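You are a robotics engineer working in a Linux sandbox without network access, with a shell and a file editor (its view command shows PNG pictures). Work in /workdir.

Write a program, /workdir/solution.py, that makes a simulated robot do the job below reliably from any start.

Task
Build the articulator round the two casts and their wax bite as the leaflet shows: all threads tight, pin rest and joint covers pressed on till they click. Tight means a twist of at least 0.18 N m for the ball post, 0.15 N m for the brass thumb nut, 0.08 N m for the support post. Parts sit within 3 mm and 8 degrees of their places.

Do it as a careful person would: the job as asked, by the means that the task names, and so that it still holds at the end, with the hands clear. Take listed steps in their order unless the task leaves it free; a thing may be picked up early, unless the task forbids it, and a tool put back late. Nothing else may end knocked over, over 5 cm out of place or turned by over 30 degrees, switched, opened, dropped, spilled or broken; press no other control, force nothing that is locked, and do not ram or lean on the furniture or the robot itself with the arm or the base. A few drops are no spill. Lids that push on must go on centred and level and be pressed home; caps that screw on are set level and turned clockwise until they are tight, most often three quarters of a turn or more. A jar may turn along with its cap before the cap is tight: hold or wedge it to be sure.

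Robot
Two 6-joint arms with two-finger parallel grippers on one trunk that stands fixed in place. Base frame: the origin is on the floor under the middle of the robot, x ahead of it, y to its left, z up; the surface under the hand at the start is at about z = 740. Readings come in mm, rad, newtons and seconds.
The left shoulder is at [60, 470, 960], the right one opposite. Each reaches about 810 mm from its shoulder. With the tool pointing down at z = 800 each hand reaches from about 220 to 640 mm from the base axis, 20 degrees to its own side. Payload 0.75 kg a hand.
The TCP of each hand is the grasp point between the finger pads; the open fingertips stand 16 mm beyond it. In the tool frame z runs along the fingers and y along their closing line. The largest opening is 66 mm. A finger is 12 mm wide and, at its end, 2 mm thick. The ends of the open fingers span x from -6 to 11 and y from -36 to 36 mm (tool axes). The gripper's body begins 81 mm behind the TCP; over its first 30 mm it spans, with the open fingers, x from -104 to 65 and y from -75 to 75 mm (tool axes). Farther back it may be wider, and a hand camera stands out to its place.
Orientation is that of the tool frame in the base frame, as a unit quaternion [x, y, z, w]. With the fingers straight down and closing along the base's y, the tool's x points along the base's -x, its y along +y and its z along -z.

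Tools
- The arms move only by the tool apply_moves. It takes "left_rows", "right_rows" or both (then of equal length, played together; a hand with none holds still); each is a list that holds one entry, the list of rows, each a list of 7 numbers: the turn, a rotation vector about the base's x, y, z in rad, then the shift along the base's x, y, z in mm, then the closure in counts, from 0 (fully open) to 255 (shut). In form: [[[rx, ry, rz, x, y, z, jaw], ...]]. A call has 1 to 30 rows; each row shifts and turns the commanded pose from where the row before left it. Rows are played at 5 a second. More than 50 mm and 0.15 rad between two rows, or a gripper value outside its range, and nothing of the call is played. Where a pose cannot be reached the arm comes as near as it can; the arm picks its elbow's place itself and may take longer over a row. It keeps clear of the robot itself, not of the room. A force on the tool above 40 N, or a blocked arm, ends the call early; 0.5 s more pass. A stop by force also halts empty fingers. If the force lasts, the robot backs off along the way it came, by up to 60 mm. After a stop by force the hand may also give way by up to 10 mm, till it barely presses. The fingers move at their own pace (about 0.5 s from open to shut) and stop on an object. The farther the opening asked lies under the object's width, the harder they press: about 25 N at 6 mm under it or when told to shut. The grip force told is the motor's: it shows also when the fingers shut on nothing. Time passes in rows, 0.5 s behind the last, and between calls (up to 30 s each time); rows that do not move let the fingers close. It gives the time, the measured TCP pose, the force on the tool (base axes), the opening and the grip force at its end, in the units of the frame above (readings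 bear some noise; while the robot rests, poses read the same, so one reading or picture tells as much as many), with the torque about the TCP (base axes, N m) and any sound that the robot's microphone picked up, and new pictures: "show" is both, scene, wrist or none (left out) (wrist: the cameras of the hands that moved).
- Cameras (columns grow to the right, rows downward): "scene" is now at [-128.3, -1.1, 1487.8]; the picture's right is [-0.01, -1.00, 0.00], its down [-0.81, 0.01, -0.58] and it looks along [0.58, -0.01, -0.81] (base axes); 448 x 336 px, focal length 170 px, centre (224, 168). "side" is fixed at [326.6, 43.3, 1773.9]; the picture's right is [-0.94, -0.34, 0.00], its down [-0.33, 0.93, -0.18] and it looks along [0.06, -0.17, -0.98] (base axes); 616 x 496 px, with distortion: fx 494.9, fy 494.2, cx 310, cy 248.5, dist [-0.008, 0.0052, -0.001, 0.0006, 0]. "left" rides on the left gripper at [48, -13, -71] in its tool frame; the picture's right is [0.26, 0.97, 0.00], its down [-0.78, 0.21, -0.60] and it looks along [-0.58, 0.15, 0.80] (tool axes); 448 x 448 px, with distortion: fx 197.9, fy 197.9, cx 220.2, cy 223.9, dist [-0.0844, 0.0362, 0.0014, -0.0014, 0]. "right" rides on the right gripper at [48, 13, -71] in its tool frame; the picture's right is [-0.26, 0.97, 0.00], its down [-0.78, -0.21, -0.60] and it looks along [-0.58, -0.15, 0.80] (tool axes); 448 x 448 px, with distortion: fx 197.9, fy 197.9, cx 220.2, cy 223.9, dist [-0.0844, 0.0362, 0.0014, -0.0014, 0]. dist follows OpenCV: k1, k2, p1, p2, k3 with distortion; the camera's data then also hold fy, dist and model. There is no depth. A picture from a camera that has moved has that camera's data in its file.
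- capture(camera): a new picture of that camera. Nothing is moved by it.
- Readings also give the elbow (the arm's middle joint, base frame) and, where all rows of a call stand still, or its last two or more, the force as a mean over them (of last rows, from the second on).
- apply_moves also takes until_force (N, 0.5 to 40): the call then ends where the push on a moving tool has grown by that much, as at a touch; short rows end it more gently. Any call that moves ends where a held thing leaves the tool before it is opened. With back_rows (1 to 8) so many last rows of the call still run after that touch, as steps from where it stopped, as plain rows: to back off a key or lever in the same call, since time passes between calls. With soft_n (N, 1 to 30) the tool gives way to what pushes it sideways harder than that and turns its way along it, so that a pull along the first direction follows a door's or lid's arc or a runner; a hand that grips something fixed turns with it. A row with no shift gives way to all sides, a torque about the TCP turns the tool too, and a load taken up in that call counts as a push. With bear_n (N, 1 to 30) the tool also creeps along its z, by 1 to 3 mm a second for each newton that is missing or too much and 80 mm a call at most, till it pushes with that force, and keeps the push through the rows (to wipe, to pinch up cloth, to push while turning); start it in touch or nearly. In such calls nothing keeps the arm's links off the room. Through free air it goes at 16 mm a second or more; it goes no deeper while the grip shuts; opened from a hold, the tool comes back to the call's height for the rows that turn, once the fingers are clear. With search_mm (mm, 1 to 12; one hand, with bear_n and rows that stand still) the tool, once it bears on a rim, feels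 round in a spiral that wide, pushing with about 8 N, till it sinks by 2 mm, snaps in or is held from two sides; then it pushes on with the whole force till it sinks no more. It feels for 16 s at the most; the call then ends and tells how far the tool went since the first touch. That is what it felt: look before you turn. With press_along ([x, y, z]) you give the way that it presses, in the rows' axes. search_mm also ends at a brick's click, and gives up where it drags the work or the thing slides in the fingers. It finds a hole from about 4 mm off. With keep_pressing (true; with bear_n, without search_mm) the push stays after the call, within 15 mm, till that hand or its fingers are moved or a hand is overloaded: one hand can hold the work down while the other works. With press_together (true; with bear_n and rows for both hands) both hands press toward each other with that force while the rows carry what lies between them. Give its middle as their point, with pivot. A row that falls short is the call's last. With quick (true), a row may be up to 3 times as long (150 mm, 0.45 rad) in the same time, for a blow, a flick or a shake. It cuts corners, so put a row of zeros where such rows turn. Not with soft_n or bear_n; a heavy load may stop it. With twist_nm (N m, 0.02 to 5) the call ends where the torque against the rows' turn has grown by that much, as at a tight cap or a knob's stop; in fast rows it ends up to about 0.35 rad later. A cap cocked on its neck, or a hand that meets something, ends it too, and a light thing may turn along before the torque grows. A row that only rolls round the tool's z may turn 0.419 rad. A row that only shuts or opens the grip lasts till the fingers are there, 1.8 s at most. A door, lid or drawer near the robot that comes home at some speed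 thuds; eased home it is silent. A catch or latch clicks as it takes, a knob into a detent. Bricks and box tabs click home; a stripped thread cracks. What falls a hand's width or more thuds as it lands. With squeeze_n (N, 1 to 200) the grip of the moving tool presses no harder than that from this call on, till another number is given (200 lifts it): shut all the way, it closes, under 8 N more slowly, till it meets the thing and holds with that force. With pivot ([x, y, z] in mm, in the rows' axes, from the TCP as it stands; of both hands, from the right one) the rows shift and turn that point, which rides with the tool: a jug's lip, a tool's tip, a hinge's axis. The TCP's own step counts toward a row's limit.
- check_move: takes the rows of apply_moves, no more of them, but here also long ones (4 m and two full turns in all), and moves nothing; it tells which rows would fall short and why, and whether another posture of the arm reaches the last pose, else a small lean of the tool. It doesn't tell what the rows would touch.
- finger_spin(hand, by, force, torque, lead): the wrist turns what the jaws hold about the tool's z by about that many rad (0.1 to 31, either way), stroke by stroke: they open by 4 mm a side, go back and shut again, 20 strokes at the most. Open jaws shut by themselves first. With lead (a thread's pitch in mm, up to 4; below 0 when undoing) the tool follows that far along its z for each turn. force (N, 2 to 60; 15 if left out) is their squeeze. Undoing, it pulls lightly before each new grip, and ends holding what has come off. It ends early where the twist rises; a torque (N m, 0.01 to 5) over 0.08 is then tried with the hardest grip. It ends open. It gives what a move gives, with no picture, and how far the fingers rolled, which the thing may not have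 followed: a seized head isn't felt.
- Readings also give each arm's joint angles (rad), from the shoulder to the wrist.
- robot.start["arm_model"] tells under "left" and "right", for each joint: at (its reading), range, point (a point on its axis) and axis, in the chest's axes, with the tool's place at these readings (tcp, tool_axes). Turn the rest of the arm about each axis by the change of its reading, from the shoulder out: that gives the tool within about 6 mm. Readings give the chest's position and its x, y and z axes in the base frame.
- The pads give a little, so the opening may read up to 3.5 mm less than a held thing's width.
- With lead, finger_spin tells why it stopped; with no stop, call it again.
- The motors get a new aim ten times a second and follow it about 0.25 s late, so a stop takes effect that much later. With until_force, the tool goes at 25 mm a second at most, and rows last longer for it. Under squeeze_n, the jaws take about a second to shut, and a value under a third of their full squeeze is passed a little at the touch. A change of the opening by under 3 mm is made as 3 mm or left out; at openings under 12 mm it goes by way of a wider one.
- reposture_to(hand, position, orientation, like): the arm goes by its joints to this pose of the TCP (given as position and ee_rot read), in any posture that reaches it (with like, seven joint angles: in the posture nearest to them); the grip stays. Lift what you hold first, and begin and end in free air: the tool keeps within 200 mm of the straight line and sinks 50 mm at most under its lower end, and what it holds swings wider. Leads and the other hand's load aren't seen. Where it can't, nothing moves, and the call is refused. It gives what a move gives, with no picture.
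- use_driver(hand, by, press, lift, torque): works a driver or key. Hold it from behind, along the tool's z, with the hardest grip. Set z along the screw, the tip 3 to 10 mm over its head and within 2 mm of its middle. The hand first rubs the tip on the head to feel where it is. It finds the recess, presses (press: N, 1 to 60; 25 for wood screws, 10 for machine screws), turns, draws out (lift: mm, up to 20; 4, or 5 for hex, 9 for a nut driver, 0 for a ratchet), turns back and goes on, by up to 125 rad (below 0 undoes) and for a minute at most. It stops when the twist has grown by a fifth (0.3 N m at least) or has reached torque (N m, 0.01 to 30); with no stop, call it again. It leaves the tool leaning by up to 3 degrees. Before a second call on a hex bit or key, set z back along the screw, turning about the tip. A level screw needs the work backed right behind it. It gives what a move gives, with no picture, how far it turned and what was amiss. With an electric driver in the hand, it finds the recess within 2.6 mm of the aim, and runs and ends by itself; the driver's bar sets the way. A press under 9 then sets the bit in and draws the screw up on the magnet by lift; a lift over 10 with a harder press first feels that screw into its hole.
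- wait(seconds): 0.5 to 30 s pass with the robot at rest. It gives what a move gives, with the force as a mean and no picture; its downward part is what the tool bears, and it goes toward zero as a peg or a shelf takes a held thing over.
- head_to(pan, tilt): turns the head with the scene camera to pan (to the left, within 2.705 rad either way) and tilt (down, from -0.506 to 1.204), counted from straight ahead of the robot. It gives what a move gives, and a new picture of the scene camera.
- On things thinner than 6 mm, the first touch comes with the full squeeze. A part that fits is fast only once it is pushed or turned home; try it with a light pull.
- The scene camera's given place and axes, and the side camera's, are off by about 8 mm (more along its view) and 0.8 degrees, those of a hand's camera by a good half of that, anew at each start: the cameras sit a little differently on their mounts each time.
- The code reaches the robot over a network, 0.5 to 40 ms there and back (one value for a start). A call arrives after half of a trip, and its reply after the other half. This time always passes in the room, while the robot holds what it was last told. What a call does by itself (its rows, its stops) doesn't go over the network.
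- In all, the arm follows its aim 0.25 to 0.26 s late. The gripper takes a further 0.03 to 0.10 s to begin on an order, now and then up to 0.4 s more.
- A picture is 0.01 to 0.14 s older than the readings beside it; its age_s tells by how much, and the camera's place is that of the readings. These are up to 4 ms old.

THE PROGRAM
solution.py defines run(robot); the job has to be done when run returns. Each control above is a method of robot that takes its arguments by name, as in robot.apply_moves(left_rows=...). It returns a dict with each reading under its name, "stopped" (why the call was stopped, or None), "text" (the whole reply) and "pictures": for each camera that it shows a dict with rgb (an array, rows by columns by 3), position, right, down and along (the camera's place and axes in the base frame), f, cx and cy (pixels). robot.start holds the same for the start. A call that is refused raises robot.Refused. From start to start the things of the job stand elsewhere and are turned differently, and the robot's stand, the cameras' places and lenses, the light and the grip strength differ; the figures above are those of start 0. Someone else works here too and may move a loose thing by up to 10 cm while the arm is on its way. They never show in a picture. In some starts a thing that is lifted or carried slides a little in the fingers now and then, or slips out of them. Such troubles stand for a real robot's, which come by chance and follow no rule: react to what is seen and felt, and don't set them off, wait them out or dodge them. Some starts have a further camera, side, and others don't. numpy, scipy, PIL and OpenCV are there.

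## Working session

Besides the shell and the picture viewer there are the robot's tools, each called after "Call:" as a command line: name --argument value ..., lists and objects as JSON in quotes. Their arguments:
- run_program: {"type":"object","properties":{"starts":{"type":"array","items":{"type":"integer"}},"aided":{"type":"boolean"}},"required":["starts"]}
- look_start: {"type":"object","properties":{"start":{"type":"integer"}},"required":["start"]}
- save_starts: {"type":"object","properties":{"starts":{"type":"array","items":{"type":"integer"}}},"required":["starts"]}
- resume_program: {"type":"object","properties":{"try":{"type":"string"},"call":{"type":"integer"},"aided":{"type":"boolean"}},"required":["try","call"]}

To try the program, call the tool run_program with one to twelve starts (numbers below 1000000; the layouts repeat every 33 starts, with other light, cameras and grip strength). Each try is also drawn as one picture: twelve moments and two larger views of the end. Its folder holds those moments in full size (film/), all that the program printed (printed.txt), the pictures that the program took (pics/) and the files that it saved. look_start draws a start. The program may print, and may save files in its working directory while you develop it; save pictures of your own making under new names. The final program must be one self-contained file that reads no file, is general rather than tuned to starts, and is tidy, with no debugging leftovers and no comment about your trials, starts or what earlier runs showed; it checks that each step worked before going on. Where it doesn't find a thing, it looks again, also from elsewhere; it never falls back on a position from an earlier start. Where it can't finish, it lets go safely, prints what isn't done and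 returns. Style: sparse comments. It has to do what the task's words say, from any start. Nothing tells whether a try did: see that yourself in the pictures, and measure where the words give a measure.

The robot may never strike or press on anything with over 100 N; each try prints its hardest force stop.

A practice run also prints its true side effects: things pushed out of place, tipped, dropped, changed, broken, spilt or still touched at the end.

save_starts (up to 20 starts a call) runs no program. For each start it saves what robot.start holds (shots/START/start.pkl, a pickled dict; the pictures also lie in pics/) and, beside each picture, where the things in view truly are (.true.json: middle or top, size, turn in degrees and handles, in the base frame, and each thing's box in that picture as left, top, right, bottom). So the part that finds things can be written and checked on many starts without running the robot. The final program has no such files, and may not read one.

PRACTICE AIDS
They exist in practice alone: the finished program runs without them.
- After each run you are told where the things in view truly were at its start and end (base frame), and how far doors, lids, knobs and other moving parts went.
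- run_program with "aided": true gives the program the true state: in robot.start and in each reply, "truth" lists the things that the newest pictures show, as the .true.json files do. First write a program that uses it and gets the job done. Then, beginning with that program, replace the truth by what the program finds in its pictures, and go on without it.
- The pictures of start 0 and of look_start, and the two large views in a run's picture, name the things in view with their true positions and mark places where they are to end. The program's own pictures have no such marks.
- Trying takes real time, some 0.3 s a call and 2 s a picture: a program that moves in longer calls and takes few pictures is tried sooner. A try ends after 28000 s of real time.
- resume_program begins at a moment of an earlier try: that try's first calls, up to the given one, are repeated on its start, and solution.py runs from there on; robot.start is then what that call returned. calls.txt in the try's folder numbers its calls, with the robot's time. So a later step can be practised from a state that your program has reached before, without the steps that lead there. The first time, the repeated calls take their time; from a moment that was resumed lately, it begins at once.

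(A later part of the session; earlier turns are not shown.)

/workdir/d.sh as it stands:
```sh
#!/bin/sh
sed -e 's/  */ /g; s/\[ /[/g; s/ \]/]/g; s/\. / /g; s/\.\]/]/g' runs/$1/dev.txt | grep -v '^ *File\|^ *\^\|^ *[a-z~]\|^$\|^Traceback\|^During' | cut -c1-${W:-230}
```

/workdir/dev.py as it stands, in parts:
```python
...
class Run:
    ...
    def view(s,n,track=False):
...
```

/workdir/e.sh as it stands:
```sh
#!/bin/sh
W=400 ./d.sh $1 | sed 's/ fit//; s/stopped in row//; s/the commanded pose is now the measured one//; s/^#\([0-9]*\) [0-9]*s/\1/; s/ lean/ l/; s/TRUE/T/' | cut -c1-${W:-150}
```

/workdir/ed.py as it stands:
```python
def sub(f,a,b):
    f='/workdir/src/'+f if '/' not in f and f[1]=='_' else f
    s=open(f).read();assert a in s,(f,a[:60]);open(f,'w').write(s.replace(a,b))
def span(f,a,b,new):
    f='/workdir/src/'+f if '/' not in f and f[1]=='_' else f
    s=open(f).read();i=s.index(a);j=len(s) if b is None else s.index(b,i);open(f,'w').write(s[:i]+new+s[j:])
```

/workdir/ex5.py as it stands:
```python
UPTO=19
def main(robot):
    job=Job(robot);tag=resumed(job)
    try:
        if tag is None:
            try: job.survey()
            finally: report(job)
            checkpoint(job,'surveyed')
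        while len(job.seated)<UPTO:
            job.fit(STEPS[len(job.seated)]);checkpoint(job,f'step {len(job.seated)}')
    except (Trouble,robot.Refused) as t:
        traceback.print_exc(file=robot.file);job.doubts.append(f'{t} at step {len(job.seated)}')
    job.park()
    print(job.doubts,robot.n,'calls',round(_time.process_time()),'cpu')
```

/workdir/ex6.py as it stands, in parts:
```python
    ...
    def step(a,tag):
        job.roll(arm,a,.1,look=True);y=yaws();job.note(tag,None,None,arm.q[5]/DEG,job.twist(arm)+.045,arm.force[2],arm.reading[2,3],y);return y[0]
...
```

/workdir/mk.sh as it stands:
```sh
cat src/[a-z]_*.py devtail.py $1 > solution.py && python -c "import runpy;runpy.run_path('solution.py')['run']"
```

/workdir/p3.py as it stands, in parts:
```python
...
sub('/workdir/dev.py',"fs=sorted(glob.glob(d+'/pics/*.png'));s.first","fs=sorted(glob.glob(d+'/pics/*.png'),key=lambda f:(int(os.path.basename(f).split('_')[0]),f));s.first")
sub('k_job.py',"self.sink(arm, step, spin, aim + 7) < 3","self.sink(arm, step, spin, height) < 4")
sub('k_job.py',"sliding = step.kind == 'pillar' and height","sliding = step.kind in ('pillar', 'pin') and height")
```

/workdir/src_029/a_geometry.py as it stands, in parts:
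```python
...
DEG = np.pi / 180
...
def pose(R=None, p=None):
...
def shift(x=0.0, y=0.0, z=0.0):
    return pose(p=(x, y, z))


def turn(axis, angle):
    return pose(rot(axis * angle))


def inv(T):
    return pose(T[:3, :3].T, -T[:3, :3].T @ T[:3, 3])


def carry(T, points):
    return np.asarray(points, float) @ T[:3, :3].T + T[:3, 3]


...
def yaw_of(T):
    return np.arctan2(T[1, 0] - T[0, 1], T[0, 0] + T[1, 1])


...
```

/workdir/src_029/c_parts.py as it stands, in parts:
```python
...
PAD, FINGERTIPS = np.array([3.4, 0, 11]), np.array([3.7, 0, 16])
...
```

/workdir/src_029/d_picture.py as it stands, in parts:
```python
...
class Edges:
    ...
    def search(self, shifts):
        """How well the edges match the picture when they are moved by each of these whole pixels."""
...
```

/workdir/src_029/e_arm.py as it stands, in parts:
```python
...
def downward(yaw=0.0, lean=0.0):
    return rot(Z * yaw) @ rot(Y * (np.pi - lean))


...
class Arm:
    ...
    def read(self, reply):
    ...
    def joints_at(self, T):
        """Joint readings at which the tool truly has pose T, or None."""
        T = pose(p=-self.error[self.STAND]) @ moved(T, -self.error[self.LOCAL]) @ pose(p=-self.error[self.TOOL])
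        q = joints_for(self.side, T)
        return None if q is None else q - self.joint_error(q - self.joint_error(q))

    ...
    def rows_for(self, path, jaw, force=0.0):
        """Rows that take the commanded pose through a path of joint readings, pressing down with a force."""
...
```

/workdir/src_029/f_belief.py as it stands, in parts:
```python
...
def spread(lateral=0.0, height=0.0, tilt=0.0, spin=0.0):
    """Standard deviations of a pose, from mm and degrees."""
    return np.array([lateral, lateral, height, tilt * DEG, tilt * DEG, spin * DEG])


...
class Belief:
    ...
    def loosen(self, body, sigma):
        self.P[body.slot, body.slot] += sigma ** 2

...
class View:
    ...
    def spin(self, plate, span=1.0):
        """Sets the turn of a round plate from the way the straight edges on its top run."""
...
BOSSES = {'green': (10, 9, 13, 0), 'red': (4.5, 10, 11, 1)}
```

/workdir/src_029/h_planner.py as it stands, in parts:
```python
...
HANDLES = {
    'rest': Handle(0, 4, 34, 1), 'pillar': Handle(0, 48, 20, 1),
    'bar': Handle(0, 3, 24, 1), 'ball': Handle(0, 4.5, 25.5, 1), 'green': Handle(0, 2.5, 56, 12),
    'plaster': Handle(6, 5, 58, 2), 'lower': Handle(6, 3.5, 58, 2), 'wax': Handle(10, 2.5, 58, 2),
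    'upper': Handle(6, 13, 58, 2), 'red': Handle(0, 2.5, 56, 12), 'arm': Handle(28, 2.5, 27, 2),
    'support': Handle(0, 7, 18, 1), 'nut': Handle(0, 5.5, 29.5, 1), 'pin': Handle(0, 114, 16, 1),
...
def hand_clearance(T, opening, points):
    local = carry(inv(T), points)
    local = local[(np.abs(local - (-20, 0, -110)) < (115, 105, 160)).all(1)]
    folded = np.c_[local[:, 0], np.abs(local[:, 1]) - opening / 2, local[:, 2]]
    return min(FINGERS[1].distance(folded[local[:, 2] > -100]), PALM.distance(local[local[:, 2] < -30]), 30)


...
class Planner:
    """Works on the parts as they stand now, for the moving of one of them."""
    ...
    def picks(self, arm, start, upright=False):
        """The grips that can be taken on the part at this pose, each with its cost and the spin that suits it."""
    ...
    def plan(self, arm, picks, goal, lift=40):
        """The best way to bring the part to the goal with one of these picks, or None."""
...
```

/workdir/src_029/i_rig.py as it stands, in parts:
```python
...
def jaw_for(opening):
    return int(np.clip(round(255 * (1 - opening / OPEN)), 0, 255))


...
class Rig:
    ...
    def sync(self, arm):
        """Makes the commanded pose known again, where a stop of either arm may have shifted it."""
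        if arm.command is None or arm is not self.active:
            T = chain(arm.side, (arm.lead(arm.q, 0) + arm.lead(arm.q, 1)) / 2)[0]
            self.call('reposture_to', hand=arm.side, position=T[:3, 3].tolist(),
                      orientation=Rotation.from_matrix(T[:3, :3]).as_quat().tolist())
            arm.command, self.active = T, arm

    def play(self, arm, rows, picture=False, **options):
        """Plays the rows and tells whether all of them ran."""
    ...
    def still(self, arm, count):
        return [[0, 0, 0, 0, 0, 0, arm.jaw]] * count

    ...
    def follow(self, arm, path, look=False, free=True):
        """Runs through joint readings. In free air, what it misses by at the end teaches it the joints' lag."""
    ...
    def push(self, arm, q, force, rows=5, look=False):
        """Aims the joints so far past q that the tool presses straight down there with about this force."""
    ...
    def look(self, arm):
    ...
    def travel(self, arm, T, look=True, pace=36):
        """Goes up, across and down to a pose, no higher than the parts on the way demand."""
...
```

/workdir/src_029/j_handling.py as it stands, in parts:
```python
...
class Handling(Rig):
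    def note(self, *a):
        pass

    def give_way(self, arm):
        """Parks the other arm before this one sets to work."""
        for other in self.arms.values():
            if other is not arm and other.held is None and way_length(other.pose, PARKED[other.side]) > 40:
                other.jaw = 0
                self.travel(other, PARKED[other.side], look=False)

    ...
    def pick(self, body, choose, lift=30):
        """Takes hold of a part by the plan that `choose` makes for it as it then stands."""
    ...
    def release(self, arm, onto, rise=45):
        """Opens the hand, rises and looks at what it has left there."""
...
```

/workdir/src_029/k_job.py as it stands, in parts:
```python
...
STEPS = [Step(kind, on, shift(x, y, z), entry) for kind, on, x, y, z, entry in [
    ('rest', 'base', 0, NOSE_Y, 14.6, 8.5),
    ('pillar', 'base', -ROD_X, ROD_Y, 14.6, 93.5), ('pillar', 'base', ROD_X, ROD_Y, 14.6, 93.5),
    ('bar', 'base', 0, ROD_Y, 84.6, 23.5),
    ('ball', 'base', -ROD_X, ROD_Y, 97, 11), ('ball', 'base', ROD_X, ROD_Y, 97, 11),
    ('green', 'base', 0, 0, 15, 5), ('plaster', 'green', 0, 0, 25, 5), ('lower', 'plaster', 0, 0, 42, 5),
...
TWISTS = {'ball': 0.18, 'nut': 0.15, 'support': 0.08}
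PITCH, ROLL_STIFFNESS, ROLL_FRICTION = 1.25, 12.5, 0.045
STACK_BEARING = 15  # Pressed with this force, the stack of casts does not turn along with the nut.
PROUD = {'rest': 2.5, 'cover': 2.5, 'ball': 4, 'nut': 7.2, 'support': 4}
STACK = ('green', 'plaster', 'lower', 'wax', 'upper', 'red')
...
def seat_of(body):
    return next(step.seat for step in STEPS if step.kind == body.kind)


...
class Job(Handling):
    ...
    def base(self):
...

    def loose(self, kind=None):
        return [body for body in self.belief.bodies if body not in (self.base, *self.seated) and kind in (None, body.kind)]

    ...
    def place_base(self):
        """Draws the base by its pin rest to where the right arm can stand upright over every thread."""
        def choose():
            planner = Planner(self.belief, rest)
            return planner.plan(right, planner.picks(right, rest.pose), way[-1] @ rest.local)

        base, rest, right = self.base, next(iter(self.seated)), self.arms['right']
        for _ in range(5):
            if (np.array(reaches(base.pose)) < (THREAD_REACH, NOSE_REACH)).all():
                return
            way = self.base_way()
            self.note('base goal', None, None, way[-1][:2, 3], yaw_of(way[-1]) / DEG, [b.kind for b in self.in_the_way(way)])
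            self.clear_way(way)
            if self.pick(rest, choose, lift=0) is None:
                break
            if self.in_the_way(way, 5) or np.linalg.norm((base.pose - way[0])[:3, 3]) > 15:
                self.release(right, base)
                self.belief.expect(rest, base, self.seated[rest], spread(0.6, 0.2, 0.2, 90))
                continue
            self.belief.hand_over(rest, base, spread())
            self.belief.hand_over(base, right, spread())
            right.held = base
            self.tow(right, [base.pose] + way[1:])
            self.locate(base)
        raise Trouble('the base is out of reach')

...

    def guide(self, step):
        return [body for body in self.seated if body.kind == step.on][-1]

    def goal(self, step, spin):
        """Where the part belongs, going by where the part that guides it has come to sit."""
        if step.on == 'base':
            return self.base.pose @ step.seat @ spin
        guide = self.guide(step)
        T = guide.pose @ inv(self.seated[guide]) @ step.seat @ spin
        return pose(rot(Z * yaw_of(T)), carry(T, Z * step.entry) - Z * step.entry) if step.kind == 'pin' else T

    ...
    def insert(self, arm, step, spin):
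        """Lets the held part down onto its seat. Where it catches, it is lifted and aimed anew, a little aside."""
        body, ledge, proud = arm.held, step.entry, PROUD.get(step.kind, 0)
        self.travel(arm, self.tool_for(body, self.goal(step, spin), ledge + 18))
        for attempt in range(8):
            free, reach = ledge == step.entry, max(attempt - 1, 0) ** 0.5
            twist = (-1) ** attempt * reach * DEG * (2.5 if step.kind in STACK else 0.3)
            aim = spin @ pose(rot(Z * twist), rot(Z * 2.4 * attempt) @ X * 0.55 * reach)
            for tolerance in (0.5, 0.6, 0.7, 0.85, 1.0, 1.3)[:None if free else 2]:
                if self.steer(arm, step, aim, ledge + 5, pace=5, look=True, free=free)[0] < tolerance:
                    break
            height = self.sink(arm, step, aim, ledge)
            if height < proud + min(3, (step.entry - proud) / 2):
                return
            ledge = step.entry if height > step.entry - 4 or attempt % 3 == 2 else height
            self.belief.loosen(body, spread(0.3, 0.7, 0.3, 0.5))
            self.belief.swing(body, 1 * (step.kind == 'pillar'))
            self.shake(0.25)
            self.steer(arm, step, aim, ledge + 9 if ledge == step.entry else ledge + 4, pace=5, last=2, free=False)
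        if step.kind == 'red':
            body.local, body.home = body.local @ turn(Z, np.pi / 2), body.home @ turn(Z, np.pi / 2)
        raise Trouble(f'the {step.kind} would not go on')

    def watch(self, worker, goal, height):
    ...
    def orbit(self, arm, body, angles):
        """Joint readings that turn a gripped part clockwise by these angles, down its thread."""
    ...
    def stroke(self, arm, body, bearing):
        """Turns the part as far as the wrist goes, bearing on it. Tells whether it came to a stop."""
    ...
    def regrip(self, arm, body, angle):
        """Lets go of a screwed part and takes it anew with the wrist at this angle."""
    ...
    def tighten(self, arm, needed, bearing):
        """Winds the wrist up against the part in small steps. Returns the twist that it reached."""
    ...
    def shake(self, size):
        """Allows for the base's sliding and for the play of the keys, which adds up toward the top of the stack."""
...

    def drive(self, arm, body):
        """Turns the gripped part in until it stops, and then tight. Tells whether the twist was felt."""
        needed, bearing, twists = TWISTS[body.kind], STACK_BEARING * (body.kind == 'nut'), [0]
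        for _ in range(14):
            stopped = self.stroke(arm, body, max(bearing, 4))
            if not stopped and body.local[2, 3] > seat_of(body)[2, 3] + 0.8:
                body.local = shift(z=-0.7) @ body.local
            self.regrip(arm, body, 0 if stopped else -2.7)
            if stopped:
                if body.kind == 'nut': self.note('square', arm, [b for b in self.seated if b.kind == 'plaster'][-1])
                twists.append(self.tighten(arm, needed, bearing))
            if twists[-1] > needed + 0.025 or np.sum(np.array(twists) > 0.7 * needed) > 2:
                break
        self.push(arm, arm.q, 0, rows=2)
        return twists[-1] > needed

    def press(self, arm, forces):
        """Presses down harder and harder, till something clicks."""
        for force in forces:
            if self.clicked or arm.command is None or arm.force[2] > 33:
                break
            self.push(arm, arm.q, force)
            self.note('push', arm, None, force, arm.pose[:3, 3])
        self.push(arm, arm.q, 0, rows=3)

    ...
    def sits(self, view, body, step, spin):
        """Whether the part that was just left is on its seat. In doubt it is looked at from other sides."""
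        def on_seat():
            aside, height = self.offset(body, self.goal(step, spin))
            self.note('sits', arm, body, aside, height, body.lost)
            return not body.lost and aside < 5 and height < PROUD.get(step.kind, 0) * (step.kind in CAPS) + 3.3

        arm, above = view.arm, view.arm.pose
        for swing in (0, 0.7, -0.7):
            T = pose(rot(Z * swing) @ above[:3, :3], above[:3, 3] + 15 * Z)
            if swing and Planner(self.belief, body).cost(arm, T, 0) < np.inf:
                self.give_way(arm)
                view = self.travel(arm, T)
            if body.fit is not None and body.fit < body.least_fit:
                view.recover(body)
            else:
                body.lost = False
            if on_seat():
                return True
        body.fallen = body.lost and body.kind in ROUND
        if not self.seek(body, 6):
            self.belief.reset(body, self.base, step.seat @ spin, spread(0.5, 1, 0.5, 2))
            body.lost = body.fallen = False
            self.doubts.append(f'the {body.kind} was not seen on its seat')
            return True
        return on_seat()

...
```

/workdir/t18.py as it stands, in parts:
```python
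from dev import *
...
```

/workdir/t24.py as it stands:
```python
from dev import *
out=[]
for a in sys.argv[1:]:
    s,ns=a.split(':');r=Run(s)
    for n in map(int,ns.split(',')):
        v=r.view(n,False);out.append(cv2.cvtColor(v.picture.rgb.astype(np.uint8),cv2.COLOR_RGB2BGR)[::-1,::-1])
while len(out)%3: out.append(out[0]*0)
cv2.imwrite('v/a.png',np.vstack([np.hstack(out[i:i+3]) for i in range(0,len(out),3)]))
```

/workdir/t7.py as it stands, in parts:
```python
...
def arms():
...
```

```bash
cd /workdir && python t18.py $(cd runs; ls -d 029*) 2>&1 | cut -c1-260; grep -h "TROUBLE" runs/029*/dev.txt | sed 's/fit.*t[0-9.]* //' | cut -c1-90; for s in 58 59 64; do W=140 ./e.sh 029_start$s | sed -n '/lifted nut/,/SEATED nut/p' | grep 'square\|tighten\|stroke' | sed 's/ r w2[0-9.]* l[0-9]*//'; done
```

```text
029_start41 640 F-4 [-1,-3,-3,-3,0] 668S F15 [-1,-3,-4,-5,0] 726 F8 [-1,-3,-3,-3,1]  END [-1, -3, -3, -3, 0]
029_start43 607 F-4 [0,0,0,0,0] 621S F10 [0,0,-1,-2,0] 629 F0 [0,0,-1,0,0] 632S F9 [0,-1,-2,-2,0] 640 F0 [0,-1,-2,0,0] 681 F19 [0,0,0,1,1] 694S! F-0 [0,1,1,3,1]  END [0, 0, 1, 2, 1]
029_start45 569 F-5 [0,0,0,0,0] 586S F10 [0,-1,-2,-2,0] 608 F-2 [0,0,-1,0,0] 667 F0 [0,0,1,0,0]  END [0, 0, 0, 0, 0]
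029_start54 481 F-6 [0,-1,0,0,0] 499S F8 [0,-1,-1,-2,-1] 562 F21 [0,-1,-1,0,0]  END [0, -1, -1, -1, 0]
029_start55 514 F-5 [0,0,0,0,0] 531 F-0 [0,-1,-1,-2,0] 559 F22 [0,0,0,0,1]  END [0, 0, 0, 0, 0]
029_start57 615 F-4 [0,2,2,2,1] 628S F6 [0,1,1,0,1] 639S F10 [0,0,-1,-2,1]  END [0, -1, -2, -2, 1]
029_start58 515 F-3 [0,0,1,0,0] 528S F10 [0,-1,-1,-1,0] 549S F15 [-1,-2,-2,-3,1] 570S F10 [-1,-2,-4,-5,1] 598S F17 [-1,-4,-5,-5,1] 621 F16 [-1,-4,-6,-7,0]  END [-2, -4, -6, -7, 0]
029_start59 546 F-5 [0,0,0,0,0] 561S F7 [-1,-1,-1,-2,0] 570S F18 [-1,-2,-3,-4,-1] 581S F7 [-1,-3,-5,-6,0] 588 F9 [-1,-3,-4,-4,0] 590S F16 [-1,-3,-5,-6,0] 635 F8 [-1,-3,-7,-6,0] 650 F25 [-2,-4,-7,-8,-1]  END [-2, -4, -7, -8, -1]
029_start61 520 F-4 [0,0,0,0,0] 538S F10 [0,-1,-1,-2,0] 548S F10 [-1,-2,-3,-4,0]  END [-1, -2, -3, -3, 1]
029_start62 728 F-5 [0,0,0,0,0] 756S F7 [-1,-1,-1,-2,0]  END [-1, -2, -2, -1, 0]
029_start64 522 F-5 [0,-1,0,0,0] 535S F10 [0,-1,-2,-2,0] 544S F10 [-1,-3,-4,-5,1] 572S F18 [-1,-4,-6,-7,1] 581 F-0 [-1,-4,-6,-5,1]  END [-1, -5, -7, -6, 0]
029_start65 536 F-5 [0,1,1,1,0] 551 F3 [0,1,1,-1,0] 562S F15 [0,-1,-1,-3,0] 579 F2 [0,0,-1,0,1] 643 F6 [0,-1,-3,-1,0]  END [0, -1, -2, -1, 0]
#99 266s TROUBLE pillar the pillar slipped out
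#117 314s TROUBLE pillar of the pillar over its seat
#115 308s TROUBLE pillar of the pillar over its seat
#580 1470s TROUBLE arm of the arm over its seat
#250 605s TROUBLE bar go on
#80 216s TROUBLE pillar the ball slipped out
#139 375s TROUBLE pillar the base slipped out
#493 1213s TROUBLE green go on
#699 1718s TROUBLE arm the arm slipped out
#383 954s TROUBLE plaster the plaster slipped out
528 stroke nut 0.79 B[-0.5 -0 137.4] y103.6 t0.3 F[4 6 10] 2.55 0.04
538 stroke nut 0.72 B[1 0.9 137.7] y103.1 t0.5 F[-5 -3 17] 0.04 0.02
539 stroke nut 0.72 B[1 0.9 137.7] y103.1 t0.5 F[4 5 8] 2.64 0.01
549 stroke nut 0.66 B[1.8 1.7 137.3] y102.6 t0.7 F[1 2 15] 0.04 0.04
550 stroke nut 0.66 B[1.8 1.7 137.3] y102.6 t0.7 F[4 4 8] 2.64 -0.03
559 stroke nut 0.62 B[1.6 2 136.7] y103.1 t0.7 F[-2 1 15] 0.03 0.02
560 stroke nut 0.62 B[1.6 2 136.7] y103.1 t0.7 F[4 5 9] 2.63 0.01
569 stroke nut 0.66 B[1.7 2.1 135.8] y103.6 t0.7 F[-4 -3 15] 0.04 -0.02
570 stroke nut 0.66 B[1.7 2.1 135.8] y103.6 t0.7 F[8 9 10] 2.63 -0.01
579 stroke nut 0.6 B[1.8 2 134.8] y103.4 t0.8 F[-4 -2 14] 0.03 0.02
580 stroke nut 0.6 B[1.8 2 134.8] y103.4 t0.8 F[6 7 8] 2.64 0.01
589 stroke nut 0.59 B[1.3 2 134.1] y102.5 t0.8 F[-1 1 16] 0.04 -0.0
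590 stroke nut 0.59 B[1.3 2 134.1] y102.5 t0.8 F[8 11 10] 2.64 -0.0
598 stroke nut 0.6 B[1.3 2 132.9] y102.5 t0.8 F[-0 2 17] 0.04 0.09
600 stroke nut 0.6 B[1.3 2 132.9] y102.5 t0.8 F[2 3 2] 1.38 -0.38
609 square plaster 0.8 B[1.3 0.2 93.4] y-7.0 t0.4 T[0.9 -0.9 93] y-6 t0 F[2 2 -0]
624 tighten F[0 0 16] [0 10.3 19.2 19.9 18.4 14 15.6 16.9 2.5 13.2 7 12.5 7.9 16.6 13.2]
561 stroke nut 0.66 B[-0.7 1.2 137.5] y44.4 t0.2 F[4 6 7] 2.61 -0.01
570 stroke nut 0.61 B[0.7 2.2 138.3] y44.5 t0.3 F[-2 -1 18] 0.04 -0.04
571 stroke nut 0.61 B[0.7 2.2 138.3] y44.5 t0.3 F[7 7 10] 2.64 0.0
580 stroke nut 0.59 B[1.7 1.9 138] y44.8 t0.5 F[-4 -5 16] 0.03 -0.01
581 stroke nut 0.59 B[1.7 1.9 138] y44.8 t0.5 F[7 7 7] 2.62 0.05
590 stroke nut 0.6 B[2.1 1.6 137.2] y45.1 t0.7 F[-1 -0 16] 0.04 -0.0
591 stroke nut 0.6 B[2.1 1.6 137.2] y45.1 t0.7 F[6 6 6] 2.64 -0.02
601 stroke nut 0.59 B[2 1.6 136.3] y45.1 t0.8 F[-4 -1 14] 0.03 -0.03
602 stroke nut 0.59 B[2 1.6 136.3] y45.1 t0.8 F[11 9 5] 2.62 0.02
611 stroke nut 0.57 B[2.1 1.4 135.2] y45.5 t0.9 F[-5 -5 15] 0.06 -0.01
612 stroke nut 0.57 B[2.1 1.4 135.2] y45.5 t0.9 F[12 11 9] 2.65 0.02
622 stroke nut 0.56 B[2.1 1.6 134.2] y45.6 t0.9 F[-5 -5 16] 0.03 0.02
623 stroke nut 0.56 B[2.1 1.6 134.2] y45.6 t0.9 F[7 6 7] 2.63 0.0
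632 stroke nut 0.51 B[2.1 1.5 133.1] y46.0 t1.0 F[-5 -3 16] 0.03 0.02
634 stroke nut 0.51 B[2.1 1.5 133.1] y46.0 t1.0 F[2 2 0] 1.28 -0.39
643 square plaster 0.81 B[1.6 -0.9 93.6] y-6.0 t0.2 T[1.9 -1.8 93] y-7 t0 F[0 0 -0]
653 tighten F[5 3 21] [0 4.2 12 13.3 15.3 17.5 9.3 18.4 21.2 21.3]
535 stroke nut 0.74 B[-2.1 0 137.2] y106.6 t0.2 F[4 4 10] 2.55 0.05
543 stroke nut 0.63 B[-0.5 1.2 137.3] y107.4 t0.4 F[-5 -6 16] 0.03 0.01
544 stroke nut 0.63 B[-0.5 1.2 137.3] y107.4 t0.4 F[5 6 10] 2.63 0.06
552 stroke nut 0.67 B[1.2 1.9 137.2] y108.2 t0.5 F[-5 -4 15] 0.03 0.01
553 stroke nut 0.67 B[1.2 1.9 137.2] y108.2 t0.5 F[4 5 8] 2.62 0.04
562 stroke nut 0.66 B[1.3 1.8 136.4] y108.4 t0.8 F[-6 -3 15] 0.03 0.02
563 stroke nut 0.66 B[1.3 1.8 136.4] y108.4 t0.8 F[9 9 8] 2.63 0.04
572 stroke nut 0.6 B[1 1.7 135.8] y108.5 t0.8 F[-1 1 18] 0.04 -0.02
573 stroke nut 0.6 B[1 1.7 135.8] y108.5 t0.8 F[4 5 7] 2.64 0.02
583 stroke nut 0.59 B[1.2 1.7 134.8] y107.9 t0.9 F[-2 -1 17] 0.04 0.01
584 stroke nut 0.59 B[1.2 1.7 134.8] y107.9 t0.9 F[8 10 8] 2.63 0.03
592 stroke nut 0.55 B[1.4 1.6 133.9] y108.2 t0.9 F[-3 1 19] 0.05 0.0
593 stroke nut 0.55 B[1.4 1.6 133.9] y108.2 t0.9 F[8 9 8] 2.64 0.04
602 stroke nut 0.55 B[1.2 1.7 133.1] y108.9 t0.8 F[-4 -2 19] 0.03 0.0
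604 stroke nut 0.55 B[1.2 1.7 133.1] y108.9 t0.8 F[1 3 3] 0.95 -0.16
612 square plaster 0.5 B[1.3 -0.1 93.1] y-7.5 t0.3 T[1 -1 93] y-7 t0 F[5 5 1]
616 tighten F[1 3 19] [0 10.5 24.2 23]
```

```bash
cd /workdir && cat > p4.py <<'EOF'
from ed import sub, span
sub('k_job.py','''    def guide(self, step):
        return [body for body in self.seated if body.kind == step.on][-1]

''','')
sub('k_job.py','''    def loose(self, kind=None):
''','''    def last_seated(self, kind):
        return [body for body in self.seated if body.kind == kind][-1]

    def loose(self, kind=None):
''')
sub('k_job.py',"self.guide(step)","self.last_seated(step.on)")
sub('k_job.py',"next(iter(self.seated))","self.last_seated('rest')")
span('k_job.py',"    def drive(self","    def press(self",'''    def take_on_thread(self, arm, body):
        self.give_way(arm)
        arm.jaw = jaw_for(HANDLES[body.kind].width + 22)
        self.travel(arm, pose(downward(0.7), carry(body.pose, (0, 0, 60))))
        self.regrip(arm, body, -2.7)

    def square_up(self, arm, nut, block):
        """Slackens the gripped nut and turns the stack, which has crept round with it, back by its top block."""
        def choose():
            planner = Planner(self.belief, block)
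            return planner.plan(arm, planner.picks(arm, block.pose, upright=True), block.pose)

        self.push(arm, arm.q, STACK_BEARING, rows=3)
        self.sync(arm)
        path = self.orbit(arm, nut, np.linspace(-0.1, -1.1, 11))
        self.play(arm, arm.rows_for(path, arm.jaw, STACK_BEARING) + self.still(arm, 2))
        self.push(arm, arm.q, 0, rows=2)
        arm.held = nut
        self.shake(0.4)
        self.release(arm, self.base)
        if self.pick(block, choose, lift=0):
            self.shake(1.5)
            self.follow(arm, self.orbit(arm, block, np.linspace(0, yaw_of(block.pose) - yaw_of(self.base.pose) - DEG, 8)), free=False)
            self.release(arm, self.base, rise=60)
        self.note('squared', arm, block)
        self.take_on_thread(arm, nut)

    def drive(self, arm, body):
        """Turns the gripped part in until it stops, and then tight. Tells whether the twist was felt."""
        needed, bearing, twists = TWISTS[body.kind], STACK_BEARING * (body.kind == 'nut'), [0]
        squarings = 2 * (body.kind == 'nut')
        for _ in range(16):
            stopped = self.stroke(arm, body, max(bearing, 4))
            if not stopped and body.local[2, 3] > seat_of(body)[2, 3] + 0.8:
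                body.local = shift(z=-0.7) @ body.local
            self.regrip(arm, body, 0 if stopped else -2.7)
            if stopped and squarings and abs(yaw_of(self.last_seated('plaster').local)) > 3.5 * DEG:
                squarings -= 1
                self.square_up(arm, body, self.last_seated('plaster'))
            elif stopped:
                twists.append(self.tighten(arm, needed, bearing))
            if twists[-1] > needed + 0.025 or np.sum(np.array(twists) > 0.7 * needed) > 2:
                break
        self.push(arm, arm.q, 0, rows=2)
        return twists[-1] > needed

''')
sub('k_job.py',"yaw_of(block.pose) - yaw_of(self.base.pose) - DEG, 8)), free=False)","crept - DEG, 8)), free=False)")
sub('k_job.py',"            self.shake(1.5)\n","            crept = yaw_of(inv(self.base.pose) @ block.pose)\n            self.shake(1.5)\n")
sub('k_job.py',"""            self.give_way(arm)
            arm.jaw = jaw_for(HANDLES[step.kind].width + 22)
            self.travel(arm, pose(downward(0.7), carry(body.pose, (0, 0, 60))))
            self.regrip(arm, body, -2.7)
""","""            self.take_on_thread(arm, body)
""")
EOF
python p4.py; sh mk.sh ex5.py; grep -h "step 14" runs/029_start{58,59,64}/dev.txt; W=150 ./e.sh 029_start62 | sed -n '/hover green/,/SEATED green/p' | sed 's/ green / /; s/ r w5[0-9.]*//' | grep -v '^[0-9]* over' | head -30
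```

```text
CHECKPOINT step 14 call 515
CHECKPOINT step 14 call 546
CHECKPOINT step 14 call 522
427 hover 0.81 W[351.3 -425.2 740.1] y-98.1 t0.3 T[352 -420 739.5] y-100 t0 r w65.9 l1 F[-0 0 3]
429 aim 0.72 W[351.4 -425.2 740.1] y-99.3 t0.2 T[352 -420 739.5] y-100 t0 r w65.9 l0 F[-0 0 4] [-1 -0.2 -1.7 -0 0 -0]
430 aim 0.73 W[351.4 -425.2 740] y-99.3 t0.2 T[352 -420 739.5] y-100 t0 r w65.9 l0 F[2 0 3] [-0.3 0 -0.3 -0 0 -0]
431 shut 0.69 W[351.3 -425.7 740] y-99.2 t0.2 T[352 -420 740.5] y-100 t0 l0 F[1 -1 11]
432 lifted 0.75 W[351.4 -425.9 785.6] y-98.7 t0.8 T[352 -421 785.5] y-100 t0 l1 F[0 -0 -6]
441 in 0.99 B[-1.2 1.2 19.5] y-0.0 t0.3 T[-1.3 0.8 18.5] y0 t0 l1 F[-2 -0 6] 1.73 4.54 1.5
442 in 0.99 B[-1 1 19.3] y-0.0 t0.3 T[-1.2 -0.2 18.5] y0 t0 l1 F[-3 -3 13] 1.45 4.33 -2.0
443 in 0.99 B[1.5 -1.1 26.4] y-0.1 t0.4 T[1 -2 26.5] y0 t0 l0 F[6 5 -5] 1.83 11.43 14.0
450 in 0.99 B[-0.1 0.4 18.8] y0.0 t0.1 T[-0.2 -0.1 18.5] y0 t0 l1 F[-5 -4 4] 0.39 3.8 1.5
451 in 0.99 B[-0.6 0.2 18.6] y-0.1 t0.1 T[-1.2 -0.2 18.5] y0 t0 l0 F[-6 -5 14] 0.67 3.64 -2.0
452 in 0.99 B[1.1 -1.5 26.6] y-0.0 t0.5 T[1 -2 26.5] y0 t1 l0 F[2 3 -5] 1.88 11.56 14.0
456 in 0.99 B[-0.8 -1.3 19.3] y2.8 t0.4 T[-1.1 -1.2 18.5] y3 t0 l1 F[1 1 7] 1.17 4.33 1.5
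457 in 0.99 B[-0.8 0.3 19] y2.5 t0.4 T[-1.2 -0.2 18.5] y3 t0 l1 F[-12 -11 11] 1.15 4.03 -2.0
458 in 0.99 B[-0.1 -0.6 28.3] y2.4 t0.3 T[-0.1 -1.1 28.5] y3 t0 l1 F[0 0 -6] 0.15 13.26 14.0
464 in 0.99 B[-1.1 2.8 20.1] y-3.7 t0.7 T[-1.4 1.7 20.5] y-4 t1 l1 F[1 1 14] 2.77 5.15 1.5
465 in 0.99 B[-1.6 3.6 19.9] y-3.7 t1.0 T[-1.5 2.7 19.5] y-3 t4 l1 F[1 1 15] 3.64 4.92 -2.0
466 in 0.99 B[1.9 0.5 28.3] y-3.5 t0.2 T[1.7 1.1 28.5] y-3 t5 l0 F[-1 -1 -5] 1.45 13.31 14.0
472 in 0.71 B[-0.8 0.3 18.9] y4.3 t0.2 T[-1.3 0.8 18.5] y5 t3 l2 F[1 -0 5] 0.47 3.92 1.5
473 in 0.71 B[-0.9 0.5 18.8] y4.3 t0.4 T[-1.3 0.8 18.5] y5 t3 l2 F[-2 -4 12] 0.65 3.84 -2.0
474 in 0.71 B[-2.5 0.1 27.6] y4.5 t0.3 T[-2.2 -0.3 27.5] y5 t3 l2 F[2 1 -5] 1.61 12.64 14.0
478 in 0.9 B[0.5 -0 18.8] y-5.2 t0.1 T[0.8 -0 18.5] y-4 t1 l4 F[0 1 3] 0.74 3.76 1.5
479 in 0.9 B[0.2 -0.2 18.6] y-5.0 t0.1 T[-0.2 -0.1 18.5] y-4 t1 l4 F[-2 -3 8] 0.9 3.55 -2.0
480 in 0.9 B[1.7 -1.2 28.2] y-4.8 t0.2 T[0.9 -1 28.5] y-4 t1 l4 F[5 4 -5] 0.98 13.21 14.0
485 in 0.99 B[-1.8 2.8 20.8] y5.5 t0.7 T[-1.5 2.7 20.5] y7 t1 l6 F[-2 -2 5] 2.16 5.76 1.5
486 in 0.99 B[-3.2 4.5 20.6] y5.4 t1.0 T[-3.7 4.5 20.5] y7 t1 l6 F[-3 -2 9] 4.47 5.55 -2.0
487 in 0.99 B[-0.4 2.2 29.8] y5.6 t0.2 T[-0.4 1.9 29.5] y7 t0 l5 F[3 2 -4] 1.01 14.77 14.0
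491 in 0.99 B[-0.4 -0.7 19.1] y-5.9 t0.5 T[-0.1 -1.1 18.5] y-4 t1 l6 F[-1 -3 5] 0.57 4.05 1.5
492 in 0.99 B[-0.4 -0.4 18.7] y-5.6 t0.5 T[-0.1 -1.1 18.5] y-4 t1 l6 F[-7 -10 11] 0.98 3.73 -2.0
493 in 0.99 B[-1.2 -2.5 28.9] y-5.9 t0.3 T[-1 -2.2 28.5] y-4 t0 l5 F[1 1 -5] 1.49 13.93 14.0
493 TROUBLE 0.99 B[-1.2 -2.5 28.9] y-5.9 t0.3 T[-1 -2.2 28.5] y-4 t0 the green would not go on
```

View /workdir/runs/029_start59/film.png

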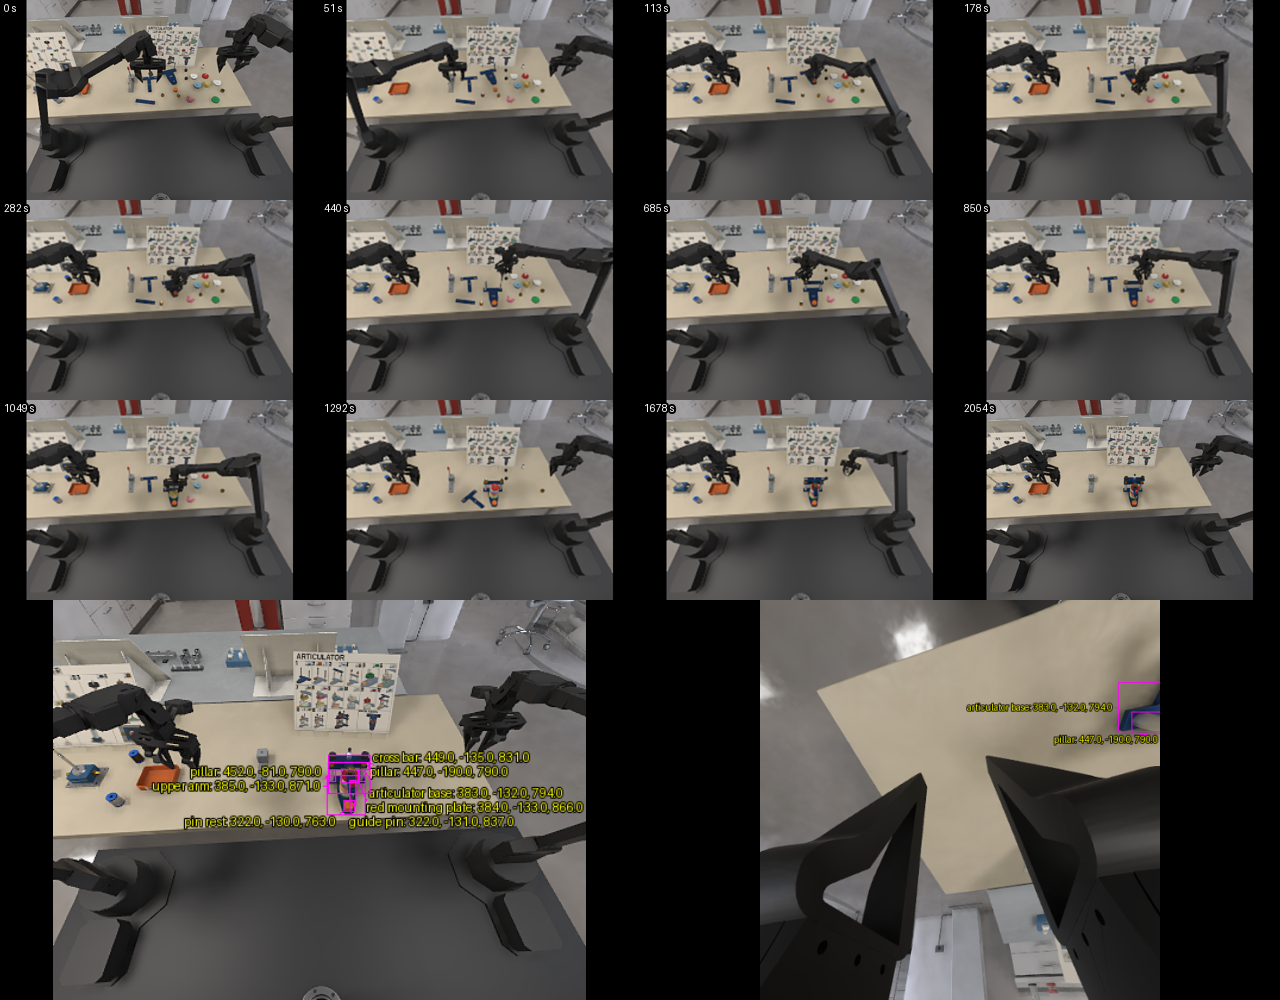

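```bash
cd /workdir && W=150 ./e.sh 029_start62 | sed -n '/^493 TROU/,/SEATED green/p' | sed 's/ green / /; s/ r w5[0-9.]*//' | grep -v '^[0-9]* over' | head -30; cat > t33.py <<'EOF'
from dev import *
import re
for d in sorted(glob.glob('runs/029*')):
    txt=open(d+'/dev.txt').read();ns=re.findall(r'#(\d+) \d+s in green',txt);r=Run(d[5:]);out=d[5:]+f' {len(ns)}'
    for n in {int(ns[0]),int(ns[-1])}:
        m=max(l[0] for l in r.L if l[0]<n);j=r.view(m,True).job;a=j.arms['right'];b=a.held
        T=j.base.pose@STEPS[6].seat@turn(Z,yaw_of(inv(j.base.pose)@b.pose))@inv(b.local);L=inv(j.base.pose)@T
        P=Planner(j.belief,b).points;P=P[P[:,2]>800]
        out+=f' | toolx {np.arctan2(L[1,0],L[0,0])/DEG:.0f} tips {carry(L,FINGERTIPS).round(1)} room {hand_clearance(T,56,P):.1f}'
    print(out)
EOF
python t33.py; python t24.py 029_start62:432,449,455
```

```text
493 TROUBLE 0.99 B[-1.2 -2.5 28.9] y-5.9 t0.3 T[-1 -2.2 28.5] y-4 t0 the green would not go on
499 down 0.8 W[352.2 -425.6 740.2] y-99.2 t0.5 T[353 -420 740.5] y-98 t0 l6 F[-1 -2 11]
501 left 0.75 W[352 -425.6 740] y-100.7 t0.0 T[353 -420 739.5] y-98 t0 r w65.9 l6 F[0 -0 -6]
503 hover 0.81 W[352 -425.6 740] y-96.7 t0.0 T[353 -420 739.5] y-98 t0 r w65.9 l0 F[-4 -0 3]
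505 aim 0.75 W[352 -425.6 740] y-97.5 t0.1 T[353 -420 739.5] y-98 t0 r w65.9 l0 F[1 0 3] [0 0.5 0 -0 0 -0]
506 shut 0.69 W[351.9 -426.2 739.9] y-97.4 t0.1 T[352 -421 739.5] y-98 t0 l0 F[-0 -0 5]
507 lifted 0.75 W[351.4 -426.4 785] y-97.0 t0.4 T[352 -421 784.5] y-98 t0 l0 F[1 1 -6]
515 in 0.57 B[-0.4 -0.6 19.9] y0.0 t0.2 T[-0.2 -0.1 18.5] y3 t1 l1 F[-3 -4 8] 0.77 4.9 1.5
516 in 0.57 B[-0.4 -0.4 19.8] y-0.4 t0.1 T[-0.2 -0.1 18.5] y2 t1 l1 F[-3 -3 16] 0.67 4.75 -2.0
517 in 0.57 B[-0.2 0.1 28.2] y0.2 t0.1 T[-0.2 -0.1 26.5] y3 t2 l1 F[6 7 -4] 0.32 13.18 14.0
520 in 0.78 B[-0.8 0 19.3] y-0.4 t0.1 T[-1.2 -0.2 18.5] y2 t1 l1 F[-1 -1 7] 0.89 4.31 1.5
521 in 0.78 B[-0.8 0.2 19.1] y-0.3 t0.1 T[-1.2 -0.2 18.5] y3 t1 l2 F[-2 -1 19] 0.85 4.06 -2.0
522 in 0.78 B[-0.2 -0.5 28.6] y0.0 t0.0 T[-0.2 -0.1 28.5] y3 t1 l1 F[3 5 -5] 0.56 13.6 14.0
529 in 1.0 B[-0.8 -0.5 19.4] y2.5 t0.4 T[-1.2 -0.2 18.5] y7 t0 l3 F[2 3 12] 0.84 4.35 1.5
530 in 1.0 B[-0.8 -0.5 19.4] y2.5 t0.3 T[-1.2 -0.2 18.5] y7 t0 l3 F[-10 -8 10] 0.84 4.36 -2.0
531 in 1.0 B[0.3 -0.9 27.5] y2.6 t0.1 T[-0.1 -1.1 27.5] y7 t0 l3 F[0 1 -6] 0.44 12.54 14.0
538 in 0.99 B[0.3 0.4 18.7] y-3.5 t0.2 T[0.8 -0 18.5] y1 t0 l3 F[-6 -5 5] 0.28 3.66 1.5
539 in 0.99 B[-0.8 0.4 18.6] y-3.8 t0.3 T[-1.2 -0.2 18.5] y1 t0 l3 F[-3 -2 11] 1.36 3.6 -2.0
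540 in 0.99 B[1.4 0.7 28.6] y-3.4 t0.3 T[1.8 0.1 28.5] y1 t0 l3 F[4 5 -4] 0.93 13.62 14.0
547 in 0.99 B[-1.1 -0.3 19.6] y4.4 t0.1 T[-1.2 -0.2 19.5] y9 t0 l3 F[-4 -4 5] 0.23 4.56 1.5
548 in 0.99 B[-1.2 -0.3 19.6] y4.3 t0.1 T[-1.2 -0.2 19.5] y9 t0 l3 F[-4 -4 11] 0.31 4.56 -2.0
549 in 0.99 B[-0.8 -0.9 27.7] y4.2 t0.1 T[-1.1 -1.2 27.5] y9 t0 l3 F[1 -1 -4] 0.73 12.75 14.0
554 in 0.99 B[0.6 0.3 18.7] y-5.5 t0.2 T[0.8 -0 18.5] y-1 t0 l3 F[-6 -5 4] 1.03 3.71 1.5
555 in 0.99 B[0.1 0.1 15.4] y-5.1 t0.3 T[-0.2 -0.1 15.5] y0 t0 l3 F[-1 0 4] 1.07 0.37 -2.0
557 sits 0.89 B[-0.1 -0 15.5] y-4.2 t0.0 T[-0.2 -0.1 14.5] y0 t0 r w65.9 l3 F[2 2 -4] 0.97 0.55 False
557 SEATED 0.89 B[-0.1 -0 15.5] y-4.2 t0.0 T[-0.2 -0.1 14.5] y0 t0 r w65.9 l3 F[2 2 -4] 0.97 0.55
029_start41 11 | toolx -90 tips [ 0.1  0.2 21.6] room 12.9 | toolx -95 tips [-0.   0.1 21.5] room 7.8
029_start43 2 | toolx -91 tips [-0.1 -1.7 16.8] room 12.5 | toolx -91 tips [-0.1 -1.7 16.8] room 12.5
029_start45 2 | toolx -89 tips [-0.1 -0.7 17.5] room 13.3 | toolx -89 tips [-0.1 -0.7 17.5] room 13.3
029_start54 5 | toolx -90 tips [-0.1  0.5 17.7] room 13.5 | toolx -90 tips [-0.1  0.5 17.7] room 13.2
029_start55 2 | toolx -90 tips [-0.1 -0.3 16.8] room 11.6 | toolx -90 tips [-0.1 -0.3 16.8] room 11.6
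029_start57 2 | toolx -89 tips [-0.1  0.5 17.7] room 11.4 | toolx -89 tips [-0.1  0.5 17.7] room 11.4
029_start58 2 | toolx -89 tips [-0.1 -0.5 16.7] room 12.6 | toolx -89 tips [-0.1 -0.5 16.7] room 12.6
029_start59 2 | toolx -90 tips [-0.2 -0.5 17.1] room 12.3 | toolx -90 tips [-0.2 -0.5 17.1] room 12.3
029_start61 2 | toolx -89 tips [-0.1 -0.2 17.1] room 13.1 | toolx -89 tips [-0.1 -0.2 17.1] room 13.1
029_start62 41 | toolx -91 tips [-0.1 -0.1 17.6] room 13.1 | toolx -93 tips [-0.1 -0.6 19.2] room 15.3
029_start64 2 | toolx -89 tips [-0.2  0.7 17.3] room 12.2 | toolx -89 tips [-0.2  0.7 17.3] room 12.2
029_start65 2 | toolx -89 tips [-0.1  0.3 17.3] room 12.4 | toolx -89 tips [-0.1  0.3 17.3] room 12.4
```

View /workdir/v/a.png

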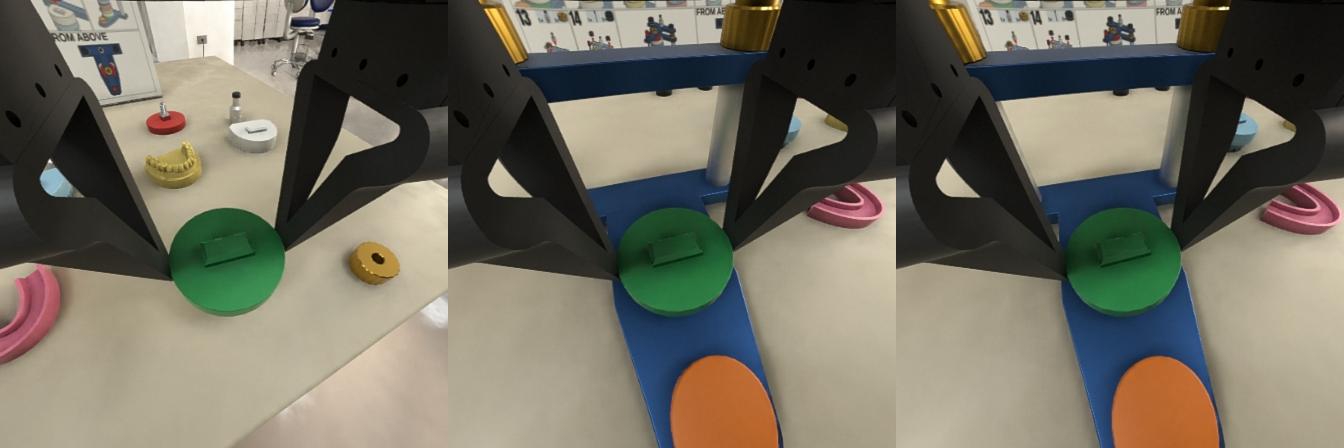

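```bash
cd /workdir && cat > p5.py <<'EOF'
from ed import sub, span
sub('k_job.py',"""        for attempt in range(8):
            free, reach""","""        for attempt, degrees in enumerate((0, 0, 1.5, -1.5, 0, 0, 3, -3, 0)):
            free, reach""")
sub('k_job.py',"twist = (-1) ** attempt * reach * DEG * (2.5 if step.kind in STACK else 0.3)","twist = degrees * DEG * (1 if step.kind in STACK else 0.15)")
sub('k_job.py',"@ X * 0.55 * reach)","@ X * 0.45 * reach)")
sub('k_job.py',"""ledge + 4, pace=5, last=2, free=False)
""","""ledge + 4, pace=5, last=2, free=False)
            if step.kind in BOSSES:
                self.belief.loosen(body, spread(spin=1.5))
                self.look(arm).spin(body, 0.3)
""")
sub('k_job.py',"> 3.5 * DEG:","> STACK_CREEP:")
sub('k_job.py',"STACK_BEARING = 15  # Pressed with this force, the stack of casts does not turn along with the nut.\n",
"STACK_BEARING, STACK_CREEP = 15, 3 * DEG  # Pressed with this force, the stack of casts turns little with the nut.\n")
EOF
python p5.py; cat > t34.py <<'EOF'
from dev import *
import re
for d in sorted(glob.glob('runs/029*')):
    txt=open(d+'/dev.txt').read();n=int(re.search(r'#(\d+) \d+s square',txt)[1]);r=Run(d[5:])
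    j=r.view(max(l[0] for l in r.L if l[0]<=n),True).job;a=j.arms['right'];b=j.last_seated('plaster')
    p=Planner(j.belief,b);pl=p.plan(a,p.picks(a,b.pose,upright=True),b.pose)
    print(d[5:],round(yaw_of(b.local)/DEG,1),re.search(r'square.*TRUE.*\] (y\S+)',txt)[1],pl and (round(pl.cost,1),a.joints_at(b.pose@pl.grip)))
EOF
python t34.py; (echo "STACK_CREEP = 0.2 * DEG"; cat ex5.py) > ex9.py; sh mk.sh ex9.py; rm -rf runs/027*/pics
```

```text
029_start41 -4.4 y-3 (np.float64(6.8), array([0.84, 0.52, 1.53, 0.04, 1.08, 1.61]))
029_start43 -0.7 y1 (np.float64(6.6), array([ 0.88,  0.6 ,  1.4 , -0.07,  1.14,  1.46]))
029_start45 1.6 y0 (np.float64(8.3), array([ 0.83,  0.53,  1.51, -0.08,  1.08,  1.2 ]))
029_start54 -0.8 y-1 (np.float64(6.8), array([ 0.78,  0.54,  1.49, -0.08,  1.1 ,  1.  ]))
029_start55 -0.9 y0 (np.float64(7.0), array([0.81, 0.57, 1.44, 0.09, 1.13, 1.38]))
029_start57 -2.0 y-2 (np.float64(8.0), array([0.84, 0.56, 1.45, 0.02, 1.14, 1.65]))
029_start58 -7.0 y-6 (np.float64(7.1), array([0.82, 0.6 , 1.38, 0.04, 1.2 , 1.63]))
029_start59 -6.0 y-7 (np.float64(6.9), array([0.77, 0.54, 1.5 , 0.02, 1.12, 0.88]))
029_start61 -3.2 y-3 (np.float64(7.3), array([ 0.88,  0.53,  1.52, -0.02,  1.1 ,  1.83]))
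029_start62 -2.1 y-2 (np.float64(6.4), array([ 0.81,  0.55,  1.47, -0.07,  1.14,  0.88]))
029_start64 -7.5 y-7 (np.float64(6.6), array([0.8 , 0.57, 1.44, 0.04, 1.15, 1.53]))
029_start65 -2.3 y-2 (np.float64(7.6), array([0.85, 0.55, 1.48, 0.01, 1.06, 1.58]))
```

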